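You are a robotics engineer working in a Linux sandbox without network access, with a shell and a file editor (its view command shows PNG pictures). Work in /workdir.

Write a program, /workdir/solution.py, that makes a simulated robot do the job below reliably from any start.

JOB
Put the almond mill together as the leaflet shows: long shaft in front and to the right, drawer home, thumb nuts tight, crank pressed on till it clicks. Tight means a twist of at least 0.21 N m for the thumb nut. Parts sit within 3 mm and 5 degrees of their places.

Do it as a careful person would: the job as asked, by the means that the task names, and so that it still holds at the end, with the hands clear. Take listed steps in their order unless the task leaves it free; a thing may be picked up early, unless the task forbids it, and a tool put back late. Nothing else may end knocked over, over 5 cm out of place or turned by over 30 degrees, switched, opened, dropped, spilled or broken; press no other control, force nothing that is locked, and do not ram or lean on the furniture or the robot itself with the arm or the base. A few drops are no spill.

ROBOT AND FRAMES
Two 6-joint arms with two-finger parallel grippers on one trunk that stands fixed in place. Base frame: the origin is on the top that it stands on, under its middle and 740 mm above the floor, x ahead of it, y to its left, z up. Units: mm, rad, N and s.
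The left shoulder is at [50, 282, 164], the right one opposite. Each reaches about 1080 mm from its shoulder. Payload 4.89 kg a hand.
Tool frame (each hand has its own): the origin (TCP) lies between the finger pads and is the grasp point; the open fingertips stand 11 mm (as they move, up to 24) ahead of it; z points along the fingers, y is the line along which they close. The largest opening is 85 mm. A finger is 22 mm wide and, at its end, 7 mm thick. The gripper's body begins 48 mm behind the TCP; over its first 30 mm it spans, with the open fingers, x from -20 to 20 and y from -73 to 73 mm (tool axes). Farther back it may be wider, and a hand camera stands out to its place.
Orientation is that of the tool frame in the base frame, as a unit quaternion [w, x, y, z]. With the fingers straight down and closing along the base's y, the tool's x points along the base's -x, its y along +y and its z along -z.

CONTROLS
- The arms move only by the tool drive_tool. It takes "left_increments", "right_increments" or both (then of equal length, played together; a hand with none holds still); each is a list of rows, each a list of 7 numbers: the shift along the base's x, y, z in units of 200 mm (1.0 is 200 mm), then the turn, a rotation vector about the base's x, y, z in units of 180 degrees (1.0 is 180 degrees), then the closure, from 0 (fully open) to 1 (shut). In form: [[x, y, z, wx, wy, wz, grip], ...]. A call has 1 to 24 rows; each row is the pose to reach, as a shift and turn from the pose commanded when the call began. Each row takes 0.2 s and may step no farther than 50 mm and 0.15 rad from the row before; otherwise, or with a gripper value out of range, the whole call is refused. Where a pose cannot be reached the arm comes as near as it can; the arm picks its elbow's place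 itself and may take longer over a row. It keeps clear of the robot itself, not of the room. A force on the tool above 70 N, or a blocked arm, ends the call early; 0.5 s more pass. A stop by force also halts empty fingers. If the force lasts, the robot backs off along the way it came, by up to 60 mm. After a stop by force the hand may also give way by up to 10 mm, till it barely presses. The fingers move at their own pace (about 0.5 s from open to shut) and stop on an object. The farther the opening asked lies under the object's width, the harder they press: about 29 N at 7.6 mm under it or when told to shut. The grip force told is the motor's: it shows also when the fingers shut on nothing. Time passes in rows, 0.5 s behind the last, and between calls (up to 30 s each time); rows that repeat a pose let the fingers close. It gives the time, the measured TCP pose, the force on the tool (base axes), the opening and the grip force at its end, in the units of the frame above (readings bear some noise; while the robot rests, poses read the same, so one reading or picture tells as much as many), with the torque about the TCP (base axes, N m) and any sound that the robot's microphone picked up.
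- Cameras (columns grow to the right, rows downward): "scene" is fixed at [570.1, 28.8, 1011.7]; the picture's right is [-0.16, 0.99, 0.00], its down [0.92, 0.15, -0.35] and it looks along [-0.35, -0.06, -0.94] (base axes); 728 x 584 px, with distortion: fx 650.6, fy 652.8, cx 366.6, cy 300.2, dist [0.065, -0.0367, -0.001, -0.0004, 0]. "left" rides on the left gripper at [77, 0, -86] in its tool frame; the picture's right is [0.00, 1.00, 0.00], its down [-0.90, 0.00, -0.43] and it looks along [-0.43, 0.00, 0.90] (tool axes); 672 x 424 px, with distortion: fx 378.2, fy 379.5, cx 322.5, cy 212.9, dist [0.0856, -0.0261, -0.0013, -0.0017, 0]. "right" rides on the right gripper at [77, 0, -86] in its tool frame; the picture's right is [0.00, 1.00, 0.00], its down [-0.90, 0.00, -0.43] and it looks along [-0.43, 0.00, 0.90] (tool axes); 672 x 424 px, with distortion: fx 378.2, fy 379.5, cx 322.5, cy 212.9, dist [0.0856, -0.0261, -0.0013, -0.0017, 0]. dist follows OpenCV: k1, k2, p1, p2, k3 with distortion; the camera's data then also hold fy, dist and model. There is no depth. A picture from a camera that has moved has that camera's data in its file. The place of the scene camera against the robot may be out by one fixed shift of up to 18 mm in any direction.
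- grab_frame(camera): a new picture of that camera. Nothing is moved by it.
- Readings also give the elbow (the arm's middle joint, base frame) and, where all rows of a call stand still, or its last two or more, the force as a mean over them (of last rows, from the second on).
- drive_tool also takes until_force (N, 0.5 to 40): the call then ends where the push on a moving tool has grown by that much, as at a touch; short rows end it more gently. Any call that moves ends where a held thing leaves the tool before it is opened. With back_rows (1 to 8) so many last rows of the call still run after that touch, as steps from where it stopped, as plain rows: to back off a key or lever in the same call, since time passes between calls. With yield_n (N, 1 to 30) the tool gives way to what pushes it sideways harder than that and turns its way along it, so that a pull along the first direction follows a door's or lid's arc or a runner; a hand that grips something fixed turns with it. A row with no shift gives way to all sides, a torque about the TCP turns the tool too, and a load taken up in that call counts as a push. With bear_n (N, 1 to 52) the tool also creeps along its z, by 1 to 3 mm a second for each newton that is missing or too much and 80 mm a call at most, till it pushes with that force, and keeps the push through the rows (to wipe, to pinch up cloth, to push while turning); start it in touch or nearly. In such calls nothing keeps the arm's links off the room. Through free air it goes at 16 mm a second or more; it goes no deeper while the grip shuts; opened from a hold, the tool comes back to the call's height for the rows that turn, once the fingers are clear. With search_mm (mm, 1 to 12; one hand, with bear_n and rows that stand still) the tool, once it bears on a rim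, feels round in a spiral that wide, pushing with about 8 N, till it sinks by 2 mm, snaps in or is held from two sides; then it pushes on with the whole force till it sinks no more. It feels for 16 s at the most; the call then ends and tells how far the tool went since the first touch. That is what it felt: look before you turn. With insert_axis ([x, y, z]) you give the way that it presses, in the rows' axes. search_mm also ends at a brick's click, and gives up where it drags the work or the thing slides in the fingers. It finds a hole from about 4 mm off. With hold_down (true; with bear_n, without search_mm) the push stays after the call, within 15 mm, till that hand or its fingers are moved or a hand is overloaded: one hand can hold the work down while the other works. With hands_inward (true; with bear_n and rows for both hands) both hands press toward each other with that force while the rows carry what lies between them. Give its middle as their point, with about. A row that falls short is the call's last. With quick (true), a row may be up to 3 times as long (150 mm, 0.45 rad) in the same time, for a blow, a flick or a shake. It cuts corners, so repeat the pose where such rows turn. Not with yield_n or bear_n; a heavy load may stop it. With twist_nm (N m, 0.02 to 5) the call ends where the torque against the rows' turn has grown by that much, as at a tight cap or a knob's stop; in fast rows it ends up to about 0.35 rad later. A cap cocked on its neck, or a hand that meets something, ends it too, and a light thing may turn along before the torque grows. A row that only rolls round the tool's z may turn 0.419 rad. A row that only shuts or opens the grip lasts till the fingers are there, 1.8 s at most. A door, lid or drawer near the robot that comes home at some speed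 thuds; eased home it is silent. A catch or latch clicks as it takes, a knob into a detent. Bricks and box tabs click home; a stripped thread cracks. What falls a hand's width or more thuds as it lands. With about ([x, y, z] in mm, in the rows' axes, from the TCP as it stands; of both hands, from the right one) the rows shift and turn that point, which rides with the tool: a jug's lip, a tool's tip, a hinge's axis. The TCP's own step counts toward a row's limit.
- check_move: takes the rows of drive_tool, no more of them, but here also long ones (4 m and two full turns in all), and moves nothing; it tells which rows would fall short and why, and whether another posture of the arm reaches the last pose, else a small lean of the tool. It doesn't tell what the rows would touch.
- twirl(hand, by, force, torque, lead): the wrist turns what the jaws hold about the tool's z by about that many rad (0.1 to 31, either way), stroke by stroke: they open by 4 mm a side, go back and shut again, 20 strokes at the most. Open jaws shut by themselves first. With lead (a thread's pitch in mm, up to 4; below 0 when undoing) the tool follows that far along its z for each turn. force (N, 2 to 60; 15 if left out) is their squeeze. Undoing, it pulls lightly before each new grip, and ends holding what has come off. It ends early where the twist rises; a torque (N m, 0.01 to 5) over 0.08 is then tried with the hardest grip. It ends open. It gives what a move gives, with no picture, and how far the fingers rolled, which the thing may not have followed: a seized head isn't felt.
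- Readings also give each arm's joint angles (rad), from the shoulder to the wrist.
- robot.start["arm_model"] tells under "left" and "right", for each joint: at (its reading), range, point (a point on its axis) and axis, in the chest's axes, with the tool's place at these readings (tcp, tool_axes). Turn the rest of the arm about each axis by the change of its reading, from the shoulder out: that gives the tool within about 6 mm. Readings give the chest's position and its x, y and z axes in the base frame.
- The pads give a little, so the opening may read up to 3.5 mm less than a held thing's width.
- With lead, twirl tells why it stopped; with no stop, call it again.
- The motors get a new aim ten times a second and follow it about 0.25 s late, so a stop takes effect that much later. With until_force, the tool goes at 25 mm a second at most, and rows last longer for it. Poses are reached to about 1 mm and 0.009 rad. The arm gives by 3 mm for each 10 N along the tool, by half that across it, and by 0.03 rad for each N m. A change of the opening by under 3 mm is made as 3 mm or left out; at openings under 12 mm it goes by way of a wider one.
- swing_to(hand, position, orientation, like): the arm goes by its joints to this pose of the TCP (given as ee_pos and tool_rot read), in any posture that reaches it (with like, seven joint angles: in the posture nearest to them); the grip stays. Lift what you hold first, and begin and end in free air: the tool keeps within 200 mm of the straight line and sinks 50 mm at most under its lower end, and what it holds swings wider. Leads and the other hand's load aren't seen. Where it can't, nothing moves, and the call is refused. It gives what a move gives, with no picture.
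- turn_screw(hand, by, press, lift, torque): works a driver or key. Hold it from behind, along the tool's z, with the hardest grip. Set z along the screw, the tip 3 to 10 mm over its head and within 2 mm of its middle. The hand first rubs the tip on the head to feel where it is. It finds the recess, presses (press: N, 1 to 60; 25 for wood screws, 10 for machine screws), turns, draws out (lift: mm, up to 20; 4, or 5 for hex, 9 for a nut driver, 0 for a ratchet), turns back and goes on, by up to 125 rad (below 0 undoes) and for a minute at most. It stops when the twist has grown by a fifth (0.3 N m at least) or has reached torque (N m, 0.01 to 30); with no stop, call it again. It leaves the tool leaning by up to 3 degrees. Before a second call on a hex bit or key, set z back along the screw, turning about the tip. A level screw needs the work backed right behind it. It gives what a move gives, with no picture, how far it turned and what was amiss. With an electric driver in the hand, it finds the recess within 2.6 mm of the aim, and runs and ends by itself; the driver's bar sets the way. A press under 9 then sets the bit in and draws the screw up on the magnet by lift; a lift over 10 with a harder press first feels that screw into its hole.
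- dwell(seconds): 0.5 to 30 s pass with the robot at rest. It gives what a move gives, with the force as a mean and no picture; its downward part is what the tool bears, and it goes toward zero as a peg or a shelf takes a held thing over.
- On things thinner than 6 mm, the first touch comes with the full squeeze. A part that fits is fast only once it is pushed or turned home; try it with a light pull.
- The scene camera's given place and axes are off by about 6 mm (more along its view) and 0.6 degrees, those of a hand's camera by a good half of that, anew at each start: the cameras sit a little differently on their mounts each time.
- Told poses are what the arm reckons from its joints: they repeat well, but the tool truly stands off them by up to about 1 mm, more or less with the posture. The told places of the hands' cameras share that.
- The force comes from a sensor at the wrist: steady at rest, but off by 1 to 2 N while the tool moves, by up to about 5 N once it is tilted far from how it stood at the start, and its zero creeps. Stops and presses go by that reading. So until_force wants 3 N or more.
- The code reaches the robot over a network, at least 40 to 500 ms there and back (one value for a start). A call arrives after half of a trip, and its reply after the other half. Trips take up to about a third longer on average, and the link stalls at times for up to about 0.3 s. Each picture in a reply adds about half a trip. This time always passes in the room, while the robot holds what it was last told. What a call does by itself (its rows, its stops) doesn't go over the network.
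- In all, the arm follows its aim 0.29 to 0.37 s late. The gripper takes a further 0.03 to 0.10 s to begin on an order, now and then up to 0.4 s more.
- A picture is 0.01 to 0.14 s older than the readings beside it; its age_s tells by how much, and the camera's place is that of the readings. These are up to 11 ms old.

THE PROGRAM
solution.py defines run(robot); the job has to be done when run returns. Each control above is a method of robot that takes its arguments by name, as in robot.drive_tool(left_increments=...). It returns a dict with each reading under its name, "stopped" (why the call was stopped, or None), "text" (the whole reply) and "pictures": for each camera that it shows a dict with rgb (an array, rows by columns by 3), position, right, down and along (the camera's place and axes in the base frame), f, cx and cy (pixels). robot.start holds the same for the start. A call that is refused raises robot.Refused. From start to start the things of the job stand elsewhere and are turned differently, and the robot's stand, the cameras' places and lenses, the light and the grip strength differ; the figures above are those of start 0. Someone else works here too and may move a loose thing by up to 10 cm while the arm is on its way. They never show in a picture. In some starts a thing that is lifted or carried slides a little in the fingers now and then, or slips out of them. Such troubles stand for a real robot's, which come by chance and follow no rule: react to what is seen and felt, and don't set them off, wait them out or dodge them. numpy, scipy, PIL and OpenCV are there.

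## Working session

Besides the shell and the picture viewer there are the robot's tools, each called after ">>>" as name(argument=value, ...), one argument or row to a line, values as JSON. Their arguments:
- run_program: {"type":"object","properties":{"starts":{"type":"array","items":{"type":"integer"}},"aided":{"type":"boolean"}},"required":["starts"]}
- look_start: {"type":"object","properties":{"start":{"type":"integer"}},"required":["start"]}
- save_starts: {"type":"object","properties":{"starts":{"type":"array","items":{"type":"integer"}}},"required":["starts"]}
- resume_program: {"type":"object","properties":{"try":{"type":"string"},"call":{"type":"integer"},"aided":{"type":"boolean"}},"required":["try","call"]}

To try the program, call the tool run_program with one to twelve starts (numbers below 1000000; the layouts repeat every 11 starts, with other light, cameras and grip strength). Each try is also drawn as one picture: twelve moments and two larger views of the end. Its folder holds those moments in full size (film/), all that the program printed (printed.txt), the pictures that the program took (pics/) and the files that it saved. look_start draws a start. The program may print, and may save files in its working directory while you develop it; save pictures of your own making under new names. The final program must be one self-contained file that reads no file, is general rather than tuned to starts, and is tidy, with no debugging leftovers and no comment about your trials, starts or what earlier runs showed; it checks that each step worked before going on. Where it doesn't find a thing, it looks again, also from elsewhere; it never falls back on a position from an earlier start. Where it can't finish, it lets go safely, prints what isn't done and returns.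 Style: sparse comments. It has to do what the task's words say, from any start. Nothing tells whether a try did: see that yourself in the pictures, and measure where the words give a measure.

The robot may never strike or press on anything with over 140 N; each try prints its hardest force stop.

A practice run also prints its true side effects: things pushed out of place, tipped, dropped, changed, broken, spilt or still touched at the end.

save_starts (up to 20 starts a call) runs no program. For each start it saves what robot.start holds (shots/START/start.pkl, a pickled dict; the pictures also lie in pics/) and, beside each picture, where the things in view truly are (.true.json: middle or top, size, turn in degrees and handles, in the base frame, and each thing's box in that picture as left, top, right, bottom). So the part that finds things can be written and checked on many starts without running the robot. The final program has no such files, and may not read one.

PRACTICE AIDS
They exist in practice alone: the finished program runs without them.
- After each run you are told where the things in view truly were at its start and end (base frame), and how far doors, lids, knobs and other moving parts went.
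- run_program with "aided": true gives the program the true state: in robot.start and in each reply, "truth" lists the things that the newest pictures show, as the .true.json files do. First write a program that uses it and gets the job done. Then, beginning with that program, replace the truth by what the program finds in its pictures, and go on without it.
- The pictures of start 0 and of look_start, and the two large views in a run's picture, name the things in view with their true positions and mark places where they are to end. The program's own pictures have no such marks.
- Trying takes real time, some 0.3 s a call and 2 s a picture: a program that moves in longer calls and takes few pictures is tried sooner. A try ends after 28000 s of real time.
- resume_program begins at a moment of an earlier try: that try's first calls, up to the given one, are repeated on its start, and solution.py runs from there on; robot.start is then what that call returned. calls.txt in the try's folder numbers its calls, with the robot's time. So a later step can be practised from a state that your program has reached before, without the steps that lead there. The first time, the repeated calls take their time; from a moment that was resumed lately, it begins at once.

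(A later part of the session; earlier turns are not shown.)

```bash
cd /workdir && cat src/c_arm.py src/e_motion.py
```

```text
# ---------------------------------------------------------------- the arms

INWARD = {'left': -1, 'right': 1}
JOINT_LOW = np.array([-2.96, -1.65, 0.04, -1.15, -2.96, -3.05])
JOINT_HIGH = np.array([2.96, 1.95, 2.86, 4.76, 2.96, 3.05])
UPPER_ARM, FOREARM, SIDE_STEP, WRIST, HAND = 425.0, 392.0, 134.0, 100.0, 242.0
OPEN = 85.0
DOWN = turn(PI * Y)
CAMERA = frame((77, 0, -86), Y, (-0.903, 0, -0.43), (-0.43, 0, 0.903))


def shoulder(hand):
    return np.array([60.0, -420.0 * INWARD[hand], 164.0])


def links(hand, joints):
    """For rows of six joint angles: the arm's links as (from, to, radius), and the tool poses."""
    s, q = INWARD[hand], np.atleast_2d(joints)[:, :, None]
    ahead = np.cos(q[:, 0]) * X + s * np.sin(q[:, 0]) * Y
    side = s * np.cross(Z, ahead)
    base = shoulder(hand) + 0 * ahead
    elbow = base + UPPER_ARM * (np.sin(q[:, 1]) * ahead + np.cos(q[:, 1]) * Z)
    fore = q[:, 1] + q[:, 2]
    wrist1 = elbow + FOREARM * (np.sin(fore) * ahead + np.cos(fore) * Z) + 7 * side
    wrist2 = wrist1 + (SIDE_STEP - 7) * side
    pitch = fore - q[:, 3]
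    neck = np.cos(pitch) * ahead - np.sin(pitch) * Z
    wrist3 = wrist2 + WRIST * neck
    z = np.cos(q[:, 4]) * side - np.sin(q[:, 4]) * (np.sin(pitch) * ahead + np.cos(pitch) * Z)
    x = -np.cos(q[:, 5]) * neck - s * np.sin(q[:, 5]) * np.cross(z, neck)
    tools = np.tile(np.eye(4), (len(q), 1, 1))
    tools[:, :3] = np.stack([x, np.cross(z, x), z, wrist3 + HAND * z], -1)
    return [(base - 164 * Z, base - 140 * Z, 76), (base - 140 * Z, base + 20 * Z, 64), (base, base + 152 * side, 62),
            (base + 138 * side, elbow + 138 * side, 46), (elbow, elbow + 152 * side, 62), (elbow + 7 * side, wrist1, 42),
            (wrist1 - 20 * side, wrist2, 43), (wrist2 - 20 * neck, wrist3, 43), (wrist3 - 20 * z, wrist3 + 135 * z, 42)], tools


def tool_at(hand, joints):
    return links(hand, joints)[1][0]


def arm_shape(hand, joints):
    rods = []
    for k, (a, b, radius) in enumerate(links(hand, joints)[0]):
        end = 0.8 * radius * unit(b[0] - a[0])
        rods.append(Rod('robot', a[0] - end * (k > 1), b[0] + end * (0 < k < 8), radius - 1))
    return Shape(rods)


def reach(hand, tool):
    """The joint angles for a tool pose, elbow up and wrist unflipped; None if out of range."""
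    s, z = INWARD[hand], tool[:3, 2]
    w = tool[:3, 3] - HAND * z - shoulder(hand)
    square = w[0] ** 2 + w[1] ** 2 - SIDE_STEP ** 2
    if square < 50 ** 2:
        return None
    out = np.sqrt(square)
    pan = (np.arctan2(w[1], w[0]) - np.arctan2(s * SIDE_STEP, out) + PI) % (2 * PI) - PI
    c, n = np.cos(pan), np.sin(pan)
    bend = np.arccos(np.clip(s * (c * z[1] - n * z[0]), -1, 1))
    pitch = np.arctan2(-c * z[0] - n * z[1], -z[2])
    neck = np.array([c * np.cos(pitch), n * np.cos(pitch), -np.sin(pitch)])
    u, v = out - WRIST * np.cos(pitch), w[2] + WRIST * np.sin(pitch)
    cosine = (u * u + v * v - UPPER_ARM ** 2 - FOREARM ** 2) / (2 * UPPER_ARM * FOREARM)
    if abs(cosine) > 1:
        return None
    elbow = np.arccos(cosine)
    lift = np.arctan2(u, v) - np.arctan2(FOREARM * np.sin(elbow), UPPER_ARM + FOREARM * cosine)
    roll = s * np.arctan2(tool[:3, 1] @ neck, -tool[:3, 0] @ neck)
    q = np.array([s * pan, lift, elbow, (lift + elbow - pitch - JOINT_LOW[3]) % (2 * PI) + JOINT_LOW[3], bend, roll])
    return q if within_range(q) else None


def within_range(q):
    return np.all(q > JOINT_LOW + 0.03) and np.all(q < JOINT_HIGH - 0.03) and 0.3 < q[4] < PI - 0.3


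def fingertip(width):
    """How far the fingertips stand ahead of the TCP; they advance as they close."""
    return 11.3 + 0.94 * (np.sqrt(57.15 ** 2 - (width / 2 - 5) ** 2) - 43.1)


def pads(width):
    tip = fingertip(width)
    face = ((11, tip - 37.3), (11, tip - 3.2), (8, tip))
    return [Hull('robot', [(k * x, s * (width / 2 + y), z) for k in (-1, 1) for x, z in face for y in (0, 6.4)]) for s in (-1, 1)]


OPEN_PADS = Shape(pads(OPEN + 0.8), step=2)


class Gripper:
    """The fingers, their linkage and the camera at one opening, in the tool frame."""
    made = {}

    def __init__(self, width):
        tip, half = fingertip(width), width / 2
        solids = pads(width)
        for s in (-1, 1):
            def profile(*points):
                return [(s * (half + y), tip + z) for y, z in points]
            knuckle = (s * (62 + 0.08 * width), -62 - 0.3 * width)
            solids += [slab('robot', (-7.6, 7.6), profile((6, -7), (11, -7), (12.8, -12), (12.8, -37), (1, -37))),
                       slab('robot', (-7.6, 7.6), profile((1, -37), (14, -37), (26, -47), (1, -52))),
                       slab('robot', (-13.5, 13.5), profile((22, -45), (28, -46), (32, -52)) + [knuckle, (s * 30, -90)]),
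                       slab('robot', (-19.5, 19.5), profile((2, -41), (13, -41), (15, -48)) + [(s * 19, -82), (s * 6, -82)])]
        self.fingers = Shape(solids)
        self.whole = Shape(solids + [
            Rod('robot', -142 * Z, -68 * Z, 38), box('robot', (-20, 20), (-38, 38), (-70, -52)),
            box('robot', (-54, -30), (-19, 19), (-150, -82)), Rod('robot', (35, 0, -140), (80, 0, -100), 8),
            Hull('robot', apply(CAMERA, np.array(list(product((-15, 15), (-15, 15), (-27, 3))), float)))])
        self.points = self.whole.skin(10)

    @classmethod
    def at(cls, width):
        key = int(round(min(max(width, 0), OPEN)))
        if key not in cls.made:
            cls.made[key] = cls(float(key))
        return cls.made[key]


def link_distance(link, points):
    a, b, radius = link
    d = (b - a)[:, None]
    share = np.clip(((points - a[:, None]) * d).sum(-1) / (d * d).sum(-1), 0, 1)
    return norm(points - a[:, None] - share[..., None] * d, axis=-1) - radius


def link_balls(arm):
    points, radii = [], []
    for a, b, radius in arm:
        n = int(norm(b[0] - a[0]) / radius) + 2
        points.append(a[:, None] + np.linspace(0, 1, n)[:, None] * (b - a)[:, None])
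        radii += [radius] * n
    return np.concatenate(points, 1), np.array(radii)


# ---------------------------------------------------------------- moving

ROOM = np.array([[-280.0, -760.0, -2.5], [570.0, 760.0, 1500.0]])
KERBS = [(Shape([box('unseen', (-300, 600), (s * 520, s * 800), (0, 140)),
                 box('unseen', (130, 600), (s * 440, s * 800), (0, 60)),
                 box('unseen', (330, 600), (s * 440, s * 800), (0, 290))]), np.eye(4)) for s in (-1, 1)]
COLLARS = [(Shape([Rod('unseen', 28 * Z, 88 * Z, 100)]), shift(shoulder(side) * (1, 1, 0))) for side in INWARD]
LEVERS = np.array([500.0, 500.0, 420.0, 260.0, 260.0, 100.0])
MARGIN, ARM_MARGIN, HUB = 14.0, 22.0, 69.0
ROW_MM, ROW_RAD, ROWS = 40.0, 0.12, 24
GUARDED = 'the arm keeps clear of the robot'


class NoWay(Failed):
    """The arm cannot get there."""


class Lost(Failed):
    """A part is nowhere to be seen."""


def between(a, b, step):
    return np.linspace(a, b, int(np.abs(b - a) @ LEVERS / step) + 2)


def carried(width, part=None, hold=None):
    """Points on the gripper and its load, in the tool frame."""
    points = Gripper.at(width).points
    return np.r_[points, apply(hold, KINDS[part].points)] if part else points


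class Space:
    """What one arm has to keep clear of: the room, the things, itself and the idle arm."""

    def __init__(self, side, things, idle_joints):
        self.side = side
        self.idle, tools = links(next(s for s in INWARD if s != side), idle_joints)
        self.things = things + POST + KERBS + [(Gripper.at(OPEN).whole, tools[0])]

    def clearances(self, joints, points, more=()):
        """For each row of joint angles, how near the arm and these points of the tool come to things, and to the arms.

        The links are known less well than the tool, so their distances count for less.
        """
        arm, tools = links(self.side, joints)
        balls, radii = link_balls(arm[3:])
        tips = points @ tools[:, :3, :3].transpose(0, 2, 1) + tools[:, None, :3, 3]
        spots, sizes = np.concatenate([balls, tips], 1), np.r_[radii, np.zeros(len(points))]
        limit = np.minimum(np.minimum(spots - ROOM[0], ROOM[1] - spots).min(2), sizes + 3 * MARGIN)
        room = nearness(spots, [*self.things, *more], limit)
        upper, flange, tool = (part.min(1) for part in np.split(room - sizes, [len(link_balls(arm[3:8])[1]), len(radii)], 1))
        wrist, wrist_radii = link_balls(arm[6:])
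        arms = [(link_distance(link, balls) - radii).min(1) for link in self.idle]
        arms += [(link_distance(link, wrist) - wrist_radii).min(1) - 11 for link in arm[:3]]
        arms += [link_distance(link, tips[:, ::4]).min(1) for link in arm[:6]]
        arms += [link_distance(link, tips[:, ::4]).min(1) - 8 for link in self.idle]
        arms += [norm(tips - hub[:, None], axis=2).min(1) - HUB for hub, _, _ in arm[2:4]]
        things = [np.maximum(upper - 18, upper / 3 - 3), flange - 6, tool, nearness(tips, COLLARS, 3 * MARGIN).min(1)]
        return np.array([np.min(things, 0), np.min(arms, 0) - ARM_MARGIN])

    def room(self, tools, points, more=()):
        """The least clearance over these tool poses; -inf where one is out of reach or the wrist would wind round."""
        joints = [reach(self.side, tool) for tool in tools]
        if any(q is None for q in joints) or np.abs(np.diff(joints, axis=0)).max(initial=0) > 2:
            return -np.inf
        return self.clearances(np.array(joints), points, more).min()


class Hand:
    """One arm: its readings, its camera's mount, and the part it holds with that part's pose in the tool frame."""

    def __init__(self, side):
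        self.side, self.closure, self.mount = side, 0.0, np.eye(4)
        self.part = self.hold = self.span = self.support = None

    def read(self, reply):
        self.tool = shift(reply[self.side + '_ee_pos'])
        self.tool[:3, :3] = Rotation.from_quat(np.roll(reply[self.side + '_tool_rot'], -1)).as_matrix()
        self.joints = np.delete(np.array(reply[self.side + '_joint angles'], float), 2)
        self.width = float(reply[self.side + '_gripper_width'])
        self.force = np.array(reply[self.side + '_contact_force'], float)
        self.torque = np.array(reply[self.side + '_wrist_torque'], float)

    def mirrored(self, point):
        """A point given for the left side, on this hand's side."""
        return np.array(point, float) * (1, -INWARD[self.side], 1)

    def rows(self, poses):
        """The argument that takes the tool through these poses."""
        moves = [np.r_[(pose - self.tool)[:3, 3] / 200, rotvec(pose @ inv(self.tool)) / PI, self.closure] for pose in poses]
        return {self.side + '_increments': np.array(moves).tolist()}

    def parked(self, park):
        return shift(self.mirrored(park)) @ DOWN

    def body(self, own_view=False):
        gripper = Gripper.at(self.width)
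        return [(arm_shape(self.side, self.joints), np.eye(4)), (gripper.fingers if own_view else gripper.whole, self.tool)]


class Cell:
    """The robot among the things it knows of."""

    def __init__(self, robot):
        self.robot, self.poses, self.done = robot, {}, []
        self.hands = [Hand(side) for side in INWARD]
        self.unseen = [(Shape([box('unseen', (250, 700), (-350, 350), (0, 270))]), np.eye(4))]
        self.tried, self.retreat, self.origin = [], None, None
        self.note(robot.start)

    def note(self, reply):
        for hand in self.hands:
            hand.read(reply)
            if hand.part:
                self.poses[hand.part] = hand.tool @ hand.hold
        return reply

    def other(self, hand):
        return self.hands[hand is self.hands[0]]

    def things(self, *but):
        return [(KINDS[name].shape, pose) for name, pose in self.poses.items() if name not in but]

    def space(self, hand, *but):
        return Space(hand.side, self.things(hand.part, *but) + self.unseen, self.other(hand).joints)

    def view(self, hand=None):
        """A new picture from a hand's camera, or from the scene camera."""
        camera = hand.side if hand else 'scene'
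        blockers = POST + [part for h in self.hands for part in h.body(h is hand)]
        return View(self.robot.grab_frame(camera=camera)['pictures'][camera], blockers, hand.mount if hand else np.eye(4))

    def lose(self, hand):
        """Takes the part that has left a hand to lie straight below, clear of the fingers; returns its name."""
        name, hand.part = hand.part, None
        shape, fingers = KINDS[name].shape, apply(hand.tool, carried(hand.width))
        while (above(apply(self.poses[name], shape.middle[None]), self.things(name))[0] > 22
               or shape.distance(apply(inv(self.poses[name]), fingers)).min() < 3):
            self.poses[name] = shift(-5 * Z) @ self.poses[name]
        return name

    def drive(self, hand, poses, **options):
        """Takes the tool through these poses; returns why it was stopped, or None."""
        for first in range(0, len(poses), ROWS):
            try:
                self.reply = self.note(self.robot.drive_tool(**hand.rows(poses[first:first + ROWS]), **options))
            except self.robot.Refused as refusal:
                raise Failed(f'a move was refused: {refusal}') from refusal
            if hand.part and (hand.width < 0.5 * hand.span or 'left the tool' in str(self.reply['stopped'])):
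                raise Failed(f'the {self.lose(hand)} slipped out of the hand')
            if self.reply['stopped']:
                return self.reply['stopped']
            if 'out of reach' in self.reply['text']:
                return GUARDED
        return None

    def line(self, hand, goal, step=20.0, **options):
        far, angle = gap(hand.tool, goal)
        count = int(max(far / step, angle / ROW_RAD * ROW_MM / max(step, 20))) + 1
        return self.drive(hand, [blend(hand.tool, goal, (k + 1) / count) for k in range(count)], **options)

    def grip(self, hand, width):
        hand.closure = float(np.clip(1 - width / OPEN, 0, 1))
        self.drive(hand, [hand.tool])

    def route(self, hand, goal):
        """Joint angles through which the arm gets to the goal's with room to spare: two trees grow till they meet."""
        space, points = self.space(hand), carried(hand.width, hand.part, hand.hold)
        ends = np.array([hand.joints, goal])
        at_ends, end_tools = space.clearances(ends, points), links(hand.side, ends)[1]
        if space.clearances(goal, carried(hand.width)).min() < -1:
            raise NoWay(f'the {hand.side} hand has no room there')

        def free(joints, margin):
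            away = norm(links(hand.side, joints)[1][:, None, :3, 3] - end_tools[:, :3, 3], axis=2)
            near_ends = (at_ends[:, None] - 1 + 0.05 * np.maximum(away - 25, 0)).min(2)
            need = np.minimum(near_ends, np.clip(near_ends.min(0), 1, np.array(margin)[:, None]))
            return np.all(space.clearances(joints, points) >= need, axis=0)

        def targets(count):
            yield goal
            for height, tool in product(range(30, 240, 30), end_tools):
                yield reach(hand.side, shift(height * Z) @ tool)
            rng = np.random.default_rng(count)
            for scatter in np.linspace(60, 300, count):
                tool = tool_at(hand.side, ends[0] + np.clip(rng.uniform(-0.3, 1.3), 0, 1) * (goal - ends[0]))
                offset = scatter * rng.uniform(0.2, 1) * (0.6 * rng.normal(size=3) + 0.5 * Z)
                yield reach(hand.side, shift(offset) @ tool @ turn(rng.normal(size=3) * scatter / 1000))

        def grow(paths, target, margin):
            path = min(paths, key=lambda p: norm((p[-1] - target) * LEVERS))
            way = between(path[-1], target, 12)
            blocked = np.flatnonzero(~free(way, margin))
            if not len(blocked):
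                paths.append(path + [target])
                return paths[-1]
            if blocked[0] > 3:
                paths.append(path + [way[blocked[0] - 3]])
            return None

        def shortened(path, margin):
            corners = [path[0]]
            while len(path) > 1:
                k = next(k for k in range(len(path) - 1, 0, -1) if k == 1 or free(between(path[0], path[k], 12), margin).all())
                path = path[k:]
                corners.append(path[0])
            return corners

        for *margin, count in ((MARGIN, MARGIN, 50), (10, 7, 60), (5.5, 2.5, 200)):
            trees = [[[end]] for end in ends]
            for target in targets(count):
                there, back = (grow(tree, target, margin) for tree in trees) if target is not None else (None, None)
                if there and back:
                    log(*(('route', margin) if margin[0] < MARGIN else ()))
                    return shortened(there + back[-2::-1], margin)
        raise NoWay(f'the {hand.side} arm has no free way')

    def step_clear(self, hand):
        """Takes the roomiest short step that the arm's own guard allows."""
        space, points = self.space(hand), carried(hand.width, hand.part, hand.hold)
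        ways = unit(np.array([way for way in product((-1, 0, 1), repeat=3) if any(way)]))
        steps = [[shift(far * way) @ hand.tool for far in (8, 16, 32)] for way in ways]
        for room, step in sorted(((space.room(step, points), step) for step in steps), key=lambda s: -s[0]):
            if room > 0 and 'fall short' not in self.robot.check_move(**hand.rows(step))['text']:
                log('step clear', (step[-1] - hand.tool)[:3, 3], room)
                self.drive(hand, step)
                return

    def way_to(self, hand, goal):
        """Evenly paced tool poses along a route."""
        joints = reach(hand.side, goal)
        if joints is None:
            raise NoWay(f'the {hand.side} arm cannot reach that far')
        corners, poses = self.route(hand, joints), []
        for a, b in zip(corners, corners[1:]):
            tools = links(hand.side, between(a, b, 3))[1]
            effort = np.cumsum([0] + [np.max(np.divide(gap(A, B), (ROW_MM, ROW_RAD))) for A, B in zip(tools, tools[1:])])
            paces = np.r_[0.4, np.ones(int(effort[-1])), 0.4]
            poses += [tools[k] for k in np.searchsorted(effort, np.cumsum(paces) / paces.sum() * effort[-1] - 1e-9)]
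        first, last = hand.tool[:3, 3] - tool_at(hand.side, corners[0])[:3, 3], goal[:3, 3] - poses[-1][:3, 3]
        return [shift(offset) @ pose for offset, pose in zip(np.linspace(first, last, len(poses)), poses)]

    def travel(self, hand, goal):
        for _ in range(3):
            stopped = self.drive(hand, self.way_to(hand, goal))
            if stopped != GUARDED:
                break
            self.step_clear(hand)
        if stopped or gap(hand.tool, goal)[0] > 8:
            raise Failed(f'the {hand.side} arm was held up: {stopped}')
```

```bash
cd /workdir && cat src/f_plan.py src/g_look.py
```

```text
# ---------------------------------------------------------------- grasps and seats

NUT_Z, THREAD, NUT_WIDTH, DRAWER_GAP = 128.9, 6.4, 27.6, 19.5
BACK_OFF, LIFT, SPREAD, AMPLE, SCANT, SNUG = 60.0, 20.0, 14.0, 5.0, 1.0, 2.4
PICK_LEAN, LAY_LEAN, SEAT_LEAN = np.radians((76, 50, 91))
PARKS = ((330, 310, 330), (430, 400, 400), (350, 490, 440), (380, 180, 600))


def backed(tool):
    return [tool @ shift(-d * Z) for d in np.linspace(0, BACK_OFF, 4)]


def lean(tool):
    return np.arccos(np.clip(-tool[2, 2], -1, 1))


def tipping(pose):
    return PI - lean(pose)


class Grasp:
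    """A pinch about a point of a part, tilted about the closing line from above; the tips go depth past the point."""

    def __init__(self, point, closing, tilt, width, depth, cost=0.0):
        z = apply(turn(tilt * closing), unit(np.cross(closing, np.cross(closing, Z if abs(closing[2]) < 0.99 else X))))
        self.tool = frame(point + (depth - fingertip(width)) * z, np.cross(closing, z), closing, z)
        self.width, self.cost, self.seats = width, cost, []


class Step:
    """How a part goes in. In the mill's frame: its home, the seats at which it is let go, and its hover
    offset from them. There each finger opens by play, and can hope for no more room than ample.
    Spare grasps only serve to move it on the table. It may spin about its axis, if it has one."""

    def __init__(self, home, seats, hover, grasps, play, ample=AMPLE, spare=(), base='mill', axis=None, skew=0.07, near=6.0):
        self.home, self.seats, self.hover, self.grasps, self.near = home, seats, hover, grasps, near
        self.play, self.ample, self.spare, self.base, self.axis, self.skew = play, ample, list(spare), base, axis, skew
        for grasp in grasps:
            grasp.seats = sorted((s for s in seats if lean(s @ grasp.tool) < SEAT_LEAN), key=lambda s: lean(s @ grasp.tool))

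    def takes(self, pose, slack=0.0):
        """Whether a pose in the mill's frame is home, give or take some slack."""
        if self.axis is None:
            angle = min(gap(pose, seat)[1] for seat in self.seats)
        else:
            angle = min(norm((pose - seat)[:3, :3] @ self.axis) for seat in self.seats)
        off = (pose - self.home)[:3, 3]
        return norm(off) < SNUG + slack and off[2] < 0.75 * SNUG + slack and angle < self.skew


def tilts(most=180, step=10):
    return np.radians(np.arange(-most, min(most + 1, 180), step))


def both(axis):
    return axis, -axis


def drawer_step():
    ends = [Grasp(np.array([x, y, 41.4]), c, t, 3.4, 14, abs(x) / 20) for x in (0, -15, 15) for y in (50.1, -50.1)
            for c in both(Y) for t in tilts(15, 5)]
    walls = [Grasp(point + 41.4 * Z, c, t, 3.4, 14) for point in (-39 * X, 39 * X, 50.1 * Y)
             for c in both(unit(point)) for t in tilts(45, 15)]
    sides = [Grasp(np.array([x, y, 20.7]), c, t, 41.4, 10, 1) for x, y in (*product((-35, 35), (-20, 20)), (0, 46))
             for c in both(Z) for t in tilts(step=15)]
    knob = [Grasp(np.array([0, -66, 24]), c, t, 16.6, 4, 3) for c in both(X) + both(Z) for t in tilts(step=15)]
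    return Step(shift((0, 0.4, FLOOR)), [shift((0, -DRAWER_GAP, FLOOR))], 130 * Z, ends, 4.5, 2.5, walls + sides + knob)


def roller_step(y, ends):
    home = shift((0, y, SHAFT_Z))
    round_about = [Grasp(0 * X, apply(turn(a * X), Y), t, 44, 4, 1) for a in tilts(step=20) for t in tilts(step=20)]
    return Step(home, [home @ yaw @ turn(t * X) for yaw in yaws(ends) for t in tilts(step=20)], 48 * Z,
                [Grasp(0 * X, c, t, 49.8, -9) for c in both(X) for t in tilts()], 3, 2.2, round_about, axis=X)


def hopper_step():
    home = shift(WALL_TOP * Z)
    walls = [Grasp(s * 43.5 * Y + 49 * Z, c, t, 3, 4) for s in (-1, 1) for c in both(Y) for t in tilts(30, 15)]
    ends = [Grasp(np.array([0, y, 49]), c, t, 56.2, 4, 1) for y in (-32, 32) for c in both(X) for t in tilts(step=15)]
    plate = [Grasp(np.array([x, 0, 1.5]), c, t, 60.2, 8, 2) for x in (-60, 0, 60) for c in both(Y) for t in tilts(step=15)]
    return Step(home, [home @ yaw for yaw in yaws(2)], 34 * Z,
                [Grasp(49 * Z, c, t, 56.2, 8) for c in both(X) for t in tilts(60)], 7, spare=walls + ends + plate)


def nut_grasp(closing, tilt=0.0):
    return Grasp((12.5 if abs(tilt) < 2 else 8.5) * Z, closing, tilt, NUT_WIDTH, 3)


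def nut_step(x):
    home = shift((x, 0, NUT_Z))
    rim = [nut_grasp(yaw[:3, 0], t) for yaw in yaws(24) for t in tilts(step=15)]
    faces = [Grasp(NUT_HEIGHT / 2 * Z, c, t, NUT_HEIGHT, 3, 3) for c in both(Z) for t in tilts()]
    return Step(home, [shift(THREAD * Z) @ home @ yaw for yaw in yaws(12)], 25 * Z, rim, 5, spare=faces, axis=Z, skew=0.2, near=3)


def crank_step():
    """Held by the faces of its arm, so that the push does not rest on friction."""
    home = shift((90.3, -SLOT_Y, SHAFT_Z))
    arm = [Grasp(np.array([18.1, y, 0]), c, t, 5, 4.5 * np.cos(t) ** 2, (y - 23) / 2)
           for y in (23, 26, 30) for c in both(X) for t in tilts()]
    ends = [Grasp(np.array([x, y, 0]), c, t, width, 3, 1)
            for x, y, width in ((1, 0, 18), (42, 60.3, 16.6)) for c in both(Y) + both(Z) for t in tilts()]
    return Step(home, [home @ turn(t * X) for t in tilts(step=15)], 28 * X, arm, 4, 4, ends, 'long roller', X)


def lid_step():
    home = shift((WALL_TOP + HOPPER_HEIGHT - 6) * Z)
    knob = [Grasp(27 * Z, yaw[:3, 0], t, 18.4, 6) for yaw in yaws(24) for t in tilts(90, 15)]
    board = [Grasp(np.array([0, y, 9]), c, t, 60.4, 3) for y in (-33, 33) for c in both(X) for t in tilts()]
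    return Step(home, [home @ yaw for yaw in yaws(2)], 22 * Z, knob, 7, spare=board, base='hopper', near=3)


STEPS = {'drawer': drawer_step(), 'long roller': roller_step(-SLOT_Y, 1), 'short roller': roller_step(SLOT_Y, 2),
         'hopper': hopper_step(), 'first nut': nut_step(-STUD_X), 'second nut': nut_step(STUD_X),
         'crank': crank_step(), 'lid': lid_step()}


class Crew:
    """A working hand, with the other one parked."""

    def __init__(self, hand, idle, park, things):
        self.hand, self.idle, self.park, self.cost = hand, idle, idle.parked(park), 1.5 * (park != PARKS[0])
        self.space = Space(hand.side, things, reach(idle.side, self.park))

    def strain(self, pose):
        return self.cost + norm(pose[:2, 3] - shoulder(self.hand.side)[:2]) / 200


def all_crews(hands, things):
    return [Crew(hand, idle, park, things) for park in PARKS for hand, idle in (hands, hands[::-1])]


class Move:
    """A part's way from where it lies to a seat in the mill's frame, or else to a spot on the table."""

    def __init__(self, cost=np.inf, room=0.0, crew=None, grasp=None, seat=None, spot=None):
        self.cost, self.room, self.crew, self.grasp, self.seat, self.spot = cost, room, crew, grasp, seat, spot


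class Planner:
    """Chooses the hand, the grasp and the way for one part."""

    def __init__(self, name, poses, hands, tried):
        self.name, self.kind, self.step, self.mill = name, KINDS[name], STEPS[name], poses['mill']
        self.things = [(KINDS[other].shape, pose) for other, pose in poses.items() if other != name]
        self.crews, self.tried, self.known, self.hard = all_crews(hands, self.things), tried, {}, set()

    def once(self, question, pose, *details):
        """The answer to a question about a pose, worked out only once."""
        key = question, (pose.round(2) + 0.0).tobytes(), details
            self.known[key] = question(pose, *details)

    def room_for_fingers(self, pose, grasp):
        points = apply(pose @ grasp.tool, carried(grasp.width + SPREAD))
        return nearness(points, self.things + POST + [(self.kind.shape, pose)], np.minimum(points[:, 2] - ROOM[0, 2], AMPLE)).min()

    def room_to_pick(self, pose, crew, grasp):
        tool, room = pose @ grasp.tool, self.once(self.room_for_fingers, pose, grasp)
        if room > SCANT:
            room = crew.space.room(backed(tool), carried(grasp.width + SPREAD), [(self.kind.shape, pose)])
        if room > SCANT:
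            rises = (crew.space.room([tool, shift(height * Z) @ tool], carried(grasp.width)) for height in (LIFT, LIFT / 2))
            full = next(rises)
            room = min(room, full if full > 1.5 * SCANT else min(next(rises), 1.5 * SCANT))
        return min(room, AMPLE)

    def room_to_seat(self, tool, crew, width):
        points, placed = carried(width + 2 * self.step.play), self.mill @ tool
        room = crew.space.room([placed], points)
        if room > SCANT:
            way = [self.mill @ shift(share * self.step.hover) @ tool for share in np.linspace(0, 1, 6)]
            room = crew.space.room(way + backed(placed), points)
        return room

    def seating(self, crew, grasp, limit):
        """The best seat for a grasp among those that cost less than a limit, and its cost."""
        best = None
        for seat in grasp.seats:
            cost = 2 * lean(seat @ grasp.tool)
            room = self.once(self.room_to_seat, seat @ grasp.tool, crew, grasp.width) if cost < limit else 0
            cost += 3 * max(self.step.ample - room, 0)
            if room > SCANT and cost < limit:
                best, limit = seat, cost
        return best, limit

    def ranked(self, pose, crews, grasps):
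        """Pairs of crew and grasp, the cheapest first; those like one that was tried here cost more, after two they are out."""
        tried = [(hand, tool) for hand, at, tool in self.tried if gap(at, pose)[0] < 10]
        pairs = []
        for grasp, crew in product((grasp for grasp in grasps if lean(pose @ grasp.tool) < PICK_LEAN), crews):
            tool = pose @ grasp.tool
            tries = sum(hand is crew.hand and gap(tool, other)[1] < 0.6 for hand, other in tried)
            if tries < 2:
                pairs.append((grasp.cost + 2 * lean(tool) + crew.strain(pose) + 6 * tries, crew, grasp))
        return sorted(pairs, key=lambda p: p[0])

    def direct(self, pose, crew_count=None):
        best = Move()
        for cost, crew, grasp in self.ranked(pose, self.crews[:crew_count], [g for g in self.step.grasps if g.seats]):
            if cost > best.cost - 1:
                break
            room = self.room_to_pick(pose, crew, grasp)
            cost += 2 * (AMPLE - room)
            seat, extra = self.seating(crew, grasp, best.cost - cost) if room > SCANT else (None, 0)
            if seat is not None:
                best = Move(cost + extra, room, crew, grasp, seat)
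        return best

    def places(self, pose, hand):
        """Open parts of the table between the robot and the farthest part, those near a hand and a pose first."""
        farthest = max(at[0, 3] for shape, at in self.things if shape.radius < 200)
        grid = np.array(list(product(np.arange(20, farthest + 1, 15), np.arange(-330, 331, 15), [10])))
        room = nearness(grid, self.things + POST, np.min([norm((grid - shoulder(s))[:, :2], axis=1) for s in INWARD], axis=0) - 140)
        far = norm(grid - pose[:3, 3], axis=1) + norm(grid - shoulder(hand.side), axis=1)
        chosen = []
        for k in np.argsort(far / 8 - np.minimum(room, 90)):
            if room[k] > 30 and all(norm(grid[k] - c) > 45 for c in chosen):
                chosen.append(grid[k] * (1, 1, 0))
        return chosen[:12]

    def is_free(self, spot):
        return nearness(apply(spot, self.kind.points), self.things + POST, 12).min() > 10

    def spots(self, rest, tool, places):
        """Free poses on the table for a part held at some tool pose, tipped from a rest as far as the hand needs it."""
        way = turn(unit(np.cross((rest @ tool)[:3, 2], -Z)) * max(lean(rest @ tool) - LAY_LEAN, 0)) @ rest
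        way = shift(-np.r_[apply(way, self.kind.shape.middle)[:2], self.kind.shape.lowest(way)]) @ way
        spots = (shift(place) @ yaw @ way for place in places for yaw in yaws(8))
        return (spot for spot in spots if self.once(self.is_free, spot))

    def landing(self, pose, crew, grasp, room, choosy):
        """Another spot for a part; if choosy, one from which it goes in or where it lies much more upright."""
        for rest in (np.eye(4), pose)[:1 + (tipping(pose) > 0.3)]:
            tipped = lean(rest @ grasp.tool) > LAY_LEAN + 0.01
            for spot in self.spots(rest, grasp.tool, self.once(self.places, pose, crew.hand)):
                if tipped and tipping(spot) > tipping(pose) - 1.5:
                    break
                key = spot.round(1).tobytes()
                if (key in self.hard if choosy else gap(spot, pose)[0] < 60) or self.room_to_pick(spot, crew, grasp) < room:
                    continue
                if tipped or not choosy or self.direct(spot, 2).room > AMPLE / 2:
                    return spot
                self.hard.add(key)
        return None

    def detour(self, pose, least, choosy):
        """A move with more than the least room, to a better spot on the table."""
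        best = Move()
        for cost, crew, grasp in self.ranked(pose, self.crews, self.step.grasps + self.step.spare):
            if cost > best.cost - 1:
                break
            room = self.room_to_pick(pose, crew, grasp)
            cost += 2 * (AMPLE - room)
            if room > least and cost < best.cost:
                spot = self.landing(pose, crew, grasp, min(room, AMPLE / 2), choosy)
                best = best if spot is None else Move(cost, room, crew, grasp, spot=spot)
        return best

    def plan(self, pose):
        """The best move; it has no crew if no hand has room to take the part."""
        direct = self.direct(pose)
        move = self.detour(pose, direct.room + SCANT, True) if direct.room < 2 else direct
        return move if move.crew else direct if direct.crew else self.detour(pose, SCANT, False)

    def ways_out(self, pose):
        """Shifts by which a part can slide without meeting anything or falling, those into the open first."""
        points, middle = apply(shift(3 * Z) @ pose, self.kind.points), apply(pose, self.kind.shape.middle)
        foot, things, found = np.r_[middle[:2], self.kind.shape.lowest(pose) - 1.5], self.things + POST, []
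        for way in (yaw[:3, 0] for yaw in yaws(16)):
            for offset in np.arange(5, 51, 5)[:, None] * way:
                there, falls = middle + offset, foot[2] > 12 and above((foot + offset + 8 * way)[None], self.things)[0] > 2
                if falls or there[0] < min(middle[0], 0) or nearness(points + offset, things, 5).min() < -1.5:
                    break
                found.append((nearness(np.array([there, there + 30 * Z]), things + COLLARS, 60).sum(), offset))
        return [offset for _, offset in sorted(found, key=lambda f: -f[0])]

    def drags(self, pose):
        """Pairs of tool poses between which the shut fingers, just behind a part's top, would slide it into the open."""
        skin, fingers = apply(pose, self.kind.shape.skin(3)), Gripper.at(0).fingers.corners
        crest = skin[skin[:, 2] > skin[:, 2].max() - 1]
        tops = np.r_[[crest.mean(0)], crest]
        top = tops[np.argmin(norm(tops - tops[0], axis=1) + 10 * self.kind.shape.distance(apply(inv(pose), tops)))]
        for offset, tilt, bearing, roll in product(self.ways_out(pose)[:1], np.radians((15, 35, 55)), yaws(8), yaws(4)):
            way = bearing @ turn(tilt * Y) @ roll @ DOWN
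            corners = apply(way, fingers)
            start = shift(top + 5 * Z - 4 * unit(offset) - corners[corners[:, 2] < corners[:, 2].min() + 0.5].mean(0)) @ way
            yield [start, shift(offset) @ start]


# ---------------------------------------------------------------- looking for things

SURVEYS = ((((330, 190, 410), (170, 60, 0)), ((300, 200, 410), (240, 220, 0))),
           (((360, 130, 450), (100, 0, 0)), ((230, 230, 450), (300, 0, 0))))
SWEEP = list(product((60, 230, 400), (-300, -110, 110, 300), [20]))
ENDS = {'drawer': brass_knob, 'long roller': long_shaft}
SURE, PLAIN = 0.4, 0.72


class Scout(Cell):
    """Finds the things with the hands' cameras."""

    def park(self, hand, pose=None):
        pose = hand.parked(PARKS[0]) if pose is None else pose
        if gap(hand.tool, pose)[0] > 20:
            try:
                self.travel(hand, pose)
            except NoWay:
                self.travel(self.other(hand), self.other(hand).parked(PARKS[1]))
                self.travel(hand, pose)

    def vantages(self, hand, target, distance, leans, slant):
        """Tool poses in free air from which the hand's camera sees the target, the nearest first."""
        space, found = self.space(hand), []
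        screens = POST + self.other(hand).body()
        mill = [(KINDS['mill'].shape, self.poses['mill'])]
        screens += mill if nearness(target[None], mill, 20)[0] > 15 else []
        for tilt, bearing in product(np.radians(leans), yaws(12)):
            eye = target + distance * apply(bearing @ turn(tilt * Y), Z)
            for roll in yaws(8):
                tool = aim(eye, target, apply(bearing @ roll, X)) @ inv(CAMERA)
                joints = reach(hand.side, tool) if lean(tool) < slant else None
                if joints is None or space.clearances(joints, carried(hand.width)).min() < MARGIN + 4:
                    continue
                if not any(shape.hides(apply(inv(pose), eye), apply(inv(pose), target[None]), -12)[0]
                           for shape, pose in screens + [(arm_shape(hand.side, joints), np.eye(4))]):
                    found.append((norm((joints - hand.joints) * LEVERS), tool))
        return [tool for _, tool in sorted(found, key=lambda f: f[0])]

    def tour(self, hand, target, count, distance=270, leans=(10, 30, 50), slant=PI / 3):
        """Pictures of a target from unlike sides."""
        self.park(self.other(hand))
        tools, visited = self.vantages(hand, target, distance, leans, slant), []
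        for _ in range(min(len(tools), count + 3)):
            tools.sort(key=lambda tool: -min([gap(tool, v)[1] for v in visited] + [1.6]))
            try:
                self.travel(hand, tools.pop(0))
            except Failed:
                continue
            visited.append(hand.tool)
            yield self.view(hand)
            if len(visited) == count:
                return

    def nearest_first(self, point):
        return sorted(self.hands, key=lambda hand: norm(point - shoulder(hand.side)))

    def sights(self, target, count, distance=270):
        """Pictures of a target, so many from one hand and then from the other."""
        for hand in self.nearest_first(target):
            yield from self.tour(hand, target, count, distance)

    def find_mill(self):
        shots = []
        for survey in SURVEYS:
            for eye, target in survey:
                for hand in self.hands:
                    self.travel(hand, aim(hand.mirrored(eye), hand.mirrored(target), -X) @ inv(CAMERA))
                shots += [(hand, self.view(hand)) for hand in self.hands]
            mill, support = search_mill([view for _, view in shots])
            log('mill', mill[:3, 3], support)
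            if support > 0.25:
                self.poses['mill'] = mill
                return shots
        raise Failed('the mill was not found')

    def survey(self):
        shots = self.find_mill()
        views, mill = [view for _, view in shots], self.poses['mill']
        leaflet = search_leaflet(mill, views + [self.view()])
        if leaflet is None:
            self.unseen = [(Shape([box('unseen', (-330, 330), (150, 400), (0, 270))]), mill)]
        else:
            self.poses['leaflet'], self.unseen = leaflet, []
        for hand in self.hands:
            own = [view for h, view in shots if h is hand]
            own += self.tour(hand, apply(mill, 70 * Z), 3, 250, (15, 25), 0.3)
            hand.mount, self.poses['mill'] = calibrate(own, hand.tool, self.poses['mill'])
            log('mount', hand.side, hand.mount[:3, 3], 'mill', self.poses['mill'][:3, 3])
            for view in own:
                view.camera = view.told @ hand.mount
        names = ('drawer', 'short roller', 'long roller', 'hopper', 'lid', 'roller rest', 'crank', 'first nut', 'second nut')
        for name in names:
            kind = KINDS[name.replace('long', 'short')]
            pose, support = search(kind.shape, kind.rests[0], views, self.things(), AREA)
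            log('search', name, None if pose is None else (pose[:3, 3], round(np.degrees(rotvec(pose)[2]))), round(support, 2))
            if support > SURE:
                self.poses[name] = pose
        for name in names:
            if name in STEPS and name not in self.poses:
                self.find(name)
        self.tell_ends('long roller', 'short roller')
        self.tell_ends('drawer')

    def spot(self, name, target, guesses, distance):
        """Takes pictures of a place and searches them for a part, however it lies."""
        kind, views = KINDS[name.replace('long', 'short')], list(islice(self.sights(target, 3, distance), 3))
        area = [(c - 0.6 * distance, c + 0.6 * distance) for c in target[:2]]
        pose, support = search_fallen(kind, views, self.things(name), area, guesses) if len(views) > 1 else (None, 0)
        log('spot', name, target, len(views), None if pose is None else (apply(pose, kind.shape.middle), round(np.degrees(tipping(pose))), round(kind.shape.lowest(pose), 1)), round(support, 2))
        return pose, support

    def find(self, name):
        """Looks for a part where it was last, then all over the table; in doubt, again from nearer."""
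        shape, last = KINDS[name].shape, [self.poses[name]] if name in self.poses else []
        targets = [np.array(place, float) for place in SWEEP] + [apply(self.poses['mill'], 140 * Z)]
        for pose in last:
            middle = apply(pose, shape.middle)
            targets = [middle] + sorted(targets, key=lambda target: norm((target - middle)[:2]))
        for target in targets:
            pose, support = self.spot(name, target, last, 270)
            if support > SURE / 2 and (support < PLAIN or norm(pose[:3, 3] - target) > 80):
                pose, support = self.spot(name, apply(pose, shape.middle), [pose], min(160 + 2 * shape.radius, 270))
            if support > SURE + 0.05:
                self.poses[name] = pose
                return
        raise Lost(f'the {name} was not found')

    def tell_ends(self, *names):
        """Makes sure which of these like parts is the first one named, and which way round it lies."""
        shape, others = KINDS[names[0].replace('long', 'short')].shape, self.things(*names)
        parts, views, support = [self.poses[name] for name in names], [], np.zeros(2)
        for view in self.sights(np.mean([part[:3, 3] for part in parts], 0), 3):
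            views.append(view)
            parts = [fit(shape, part, views, others, (3, 3, 1, 1e-4, 1e-4, 0.03), slack=SLACK)[0] for part in parts]
            ends = [part @ yaw for part in parts for yaw in yaws(2)]
            support = np.array([ENDS[names[0]](end, views, others + [(shape, part) for part in parts]) for end in ends])
            log('ends', names[0], np.round(support, 2))
            if support.max() > max(SURE, 1.8 * np.sort(support)[-2]):
                break
        if support.max() < max(0.25, 1.2 * np.sort(support)[-2]):
            raise Failed(f'the ends of the {names[0]} could not be told apart')
        del parts[support.argmax() // 2]
        self.poses.update(zip(names, [ends[support.argmax()]] + parts))

    def find_again(self, name):
        self.find(name)
        if name in ENDS:
            self.tell_ends(name)
```

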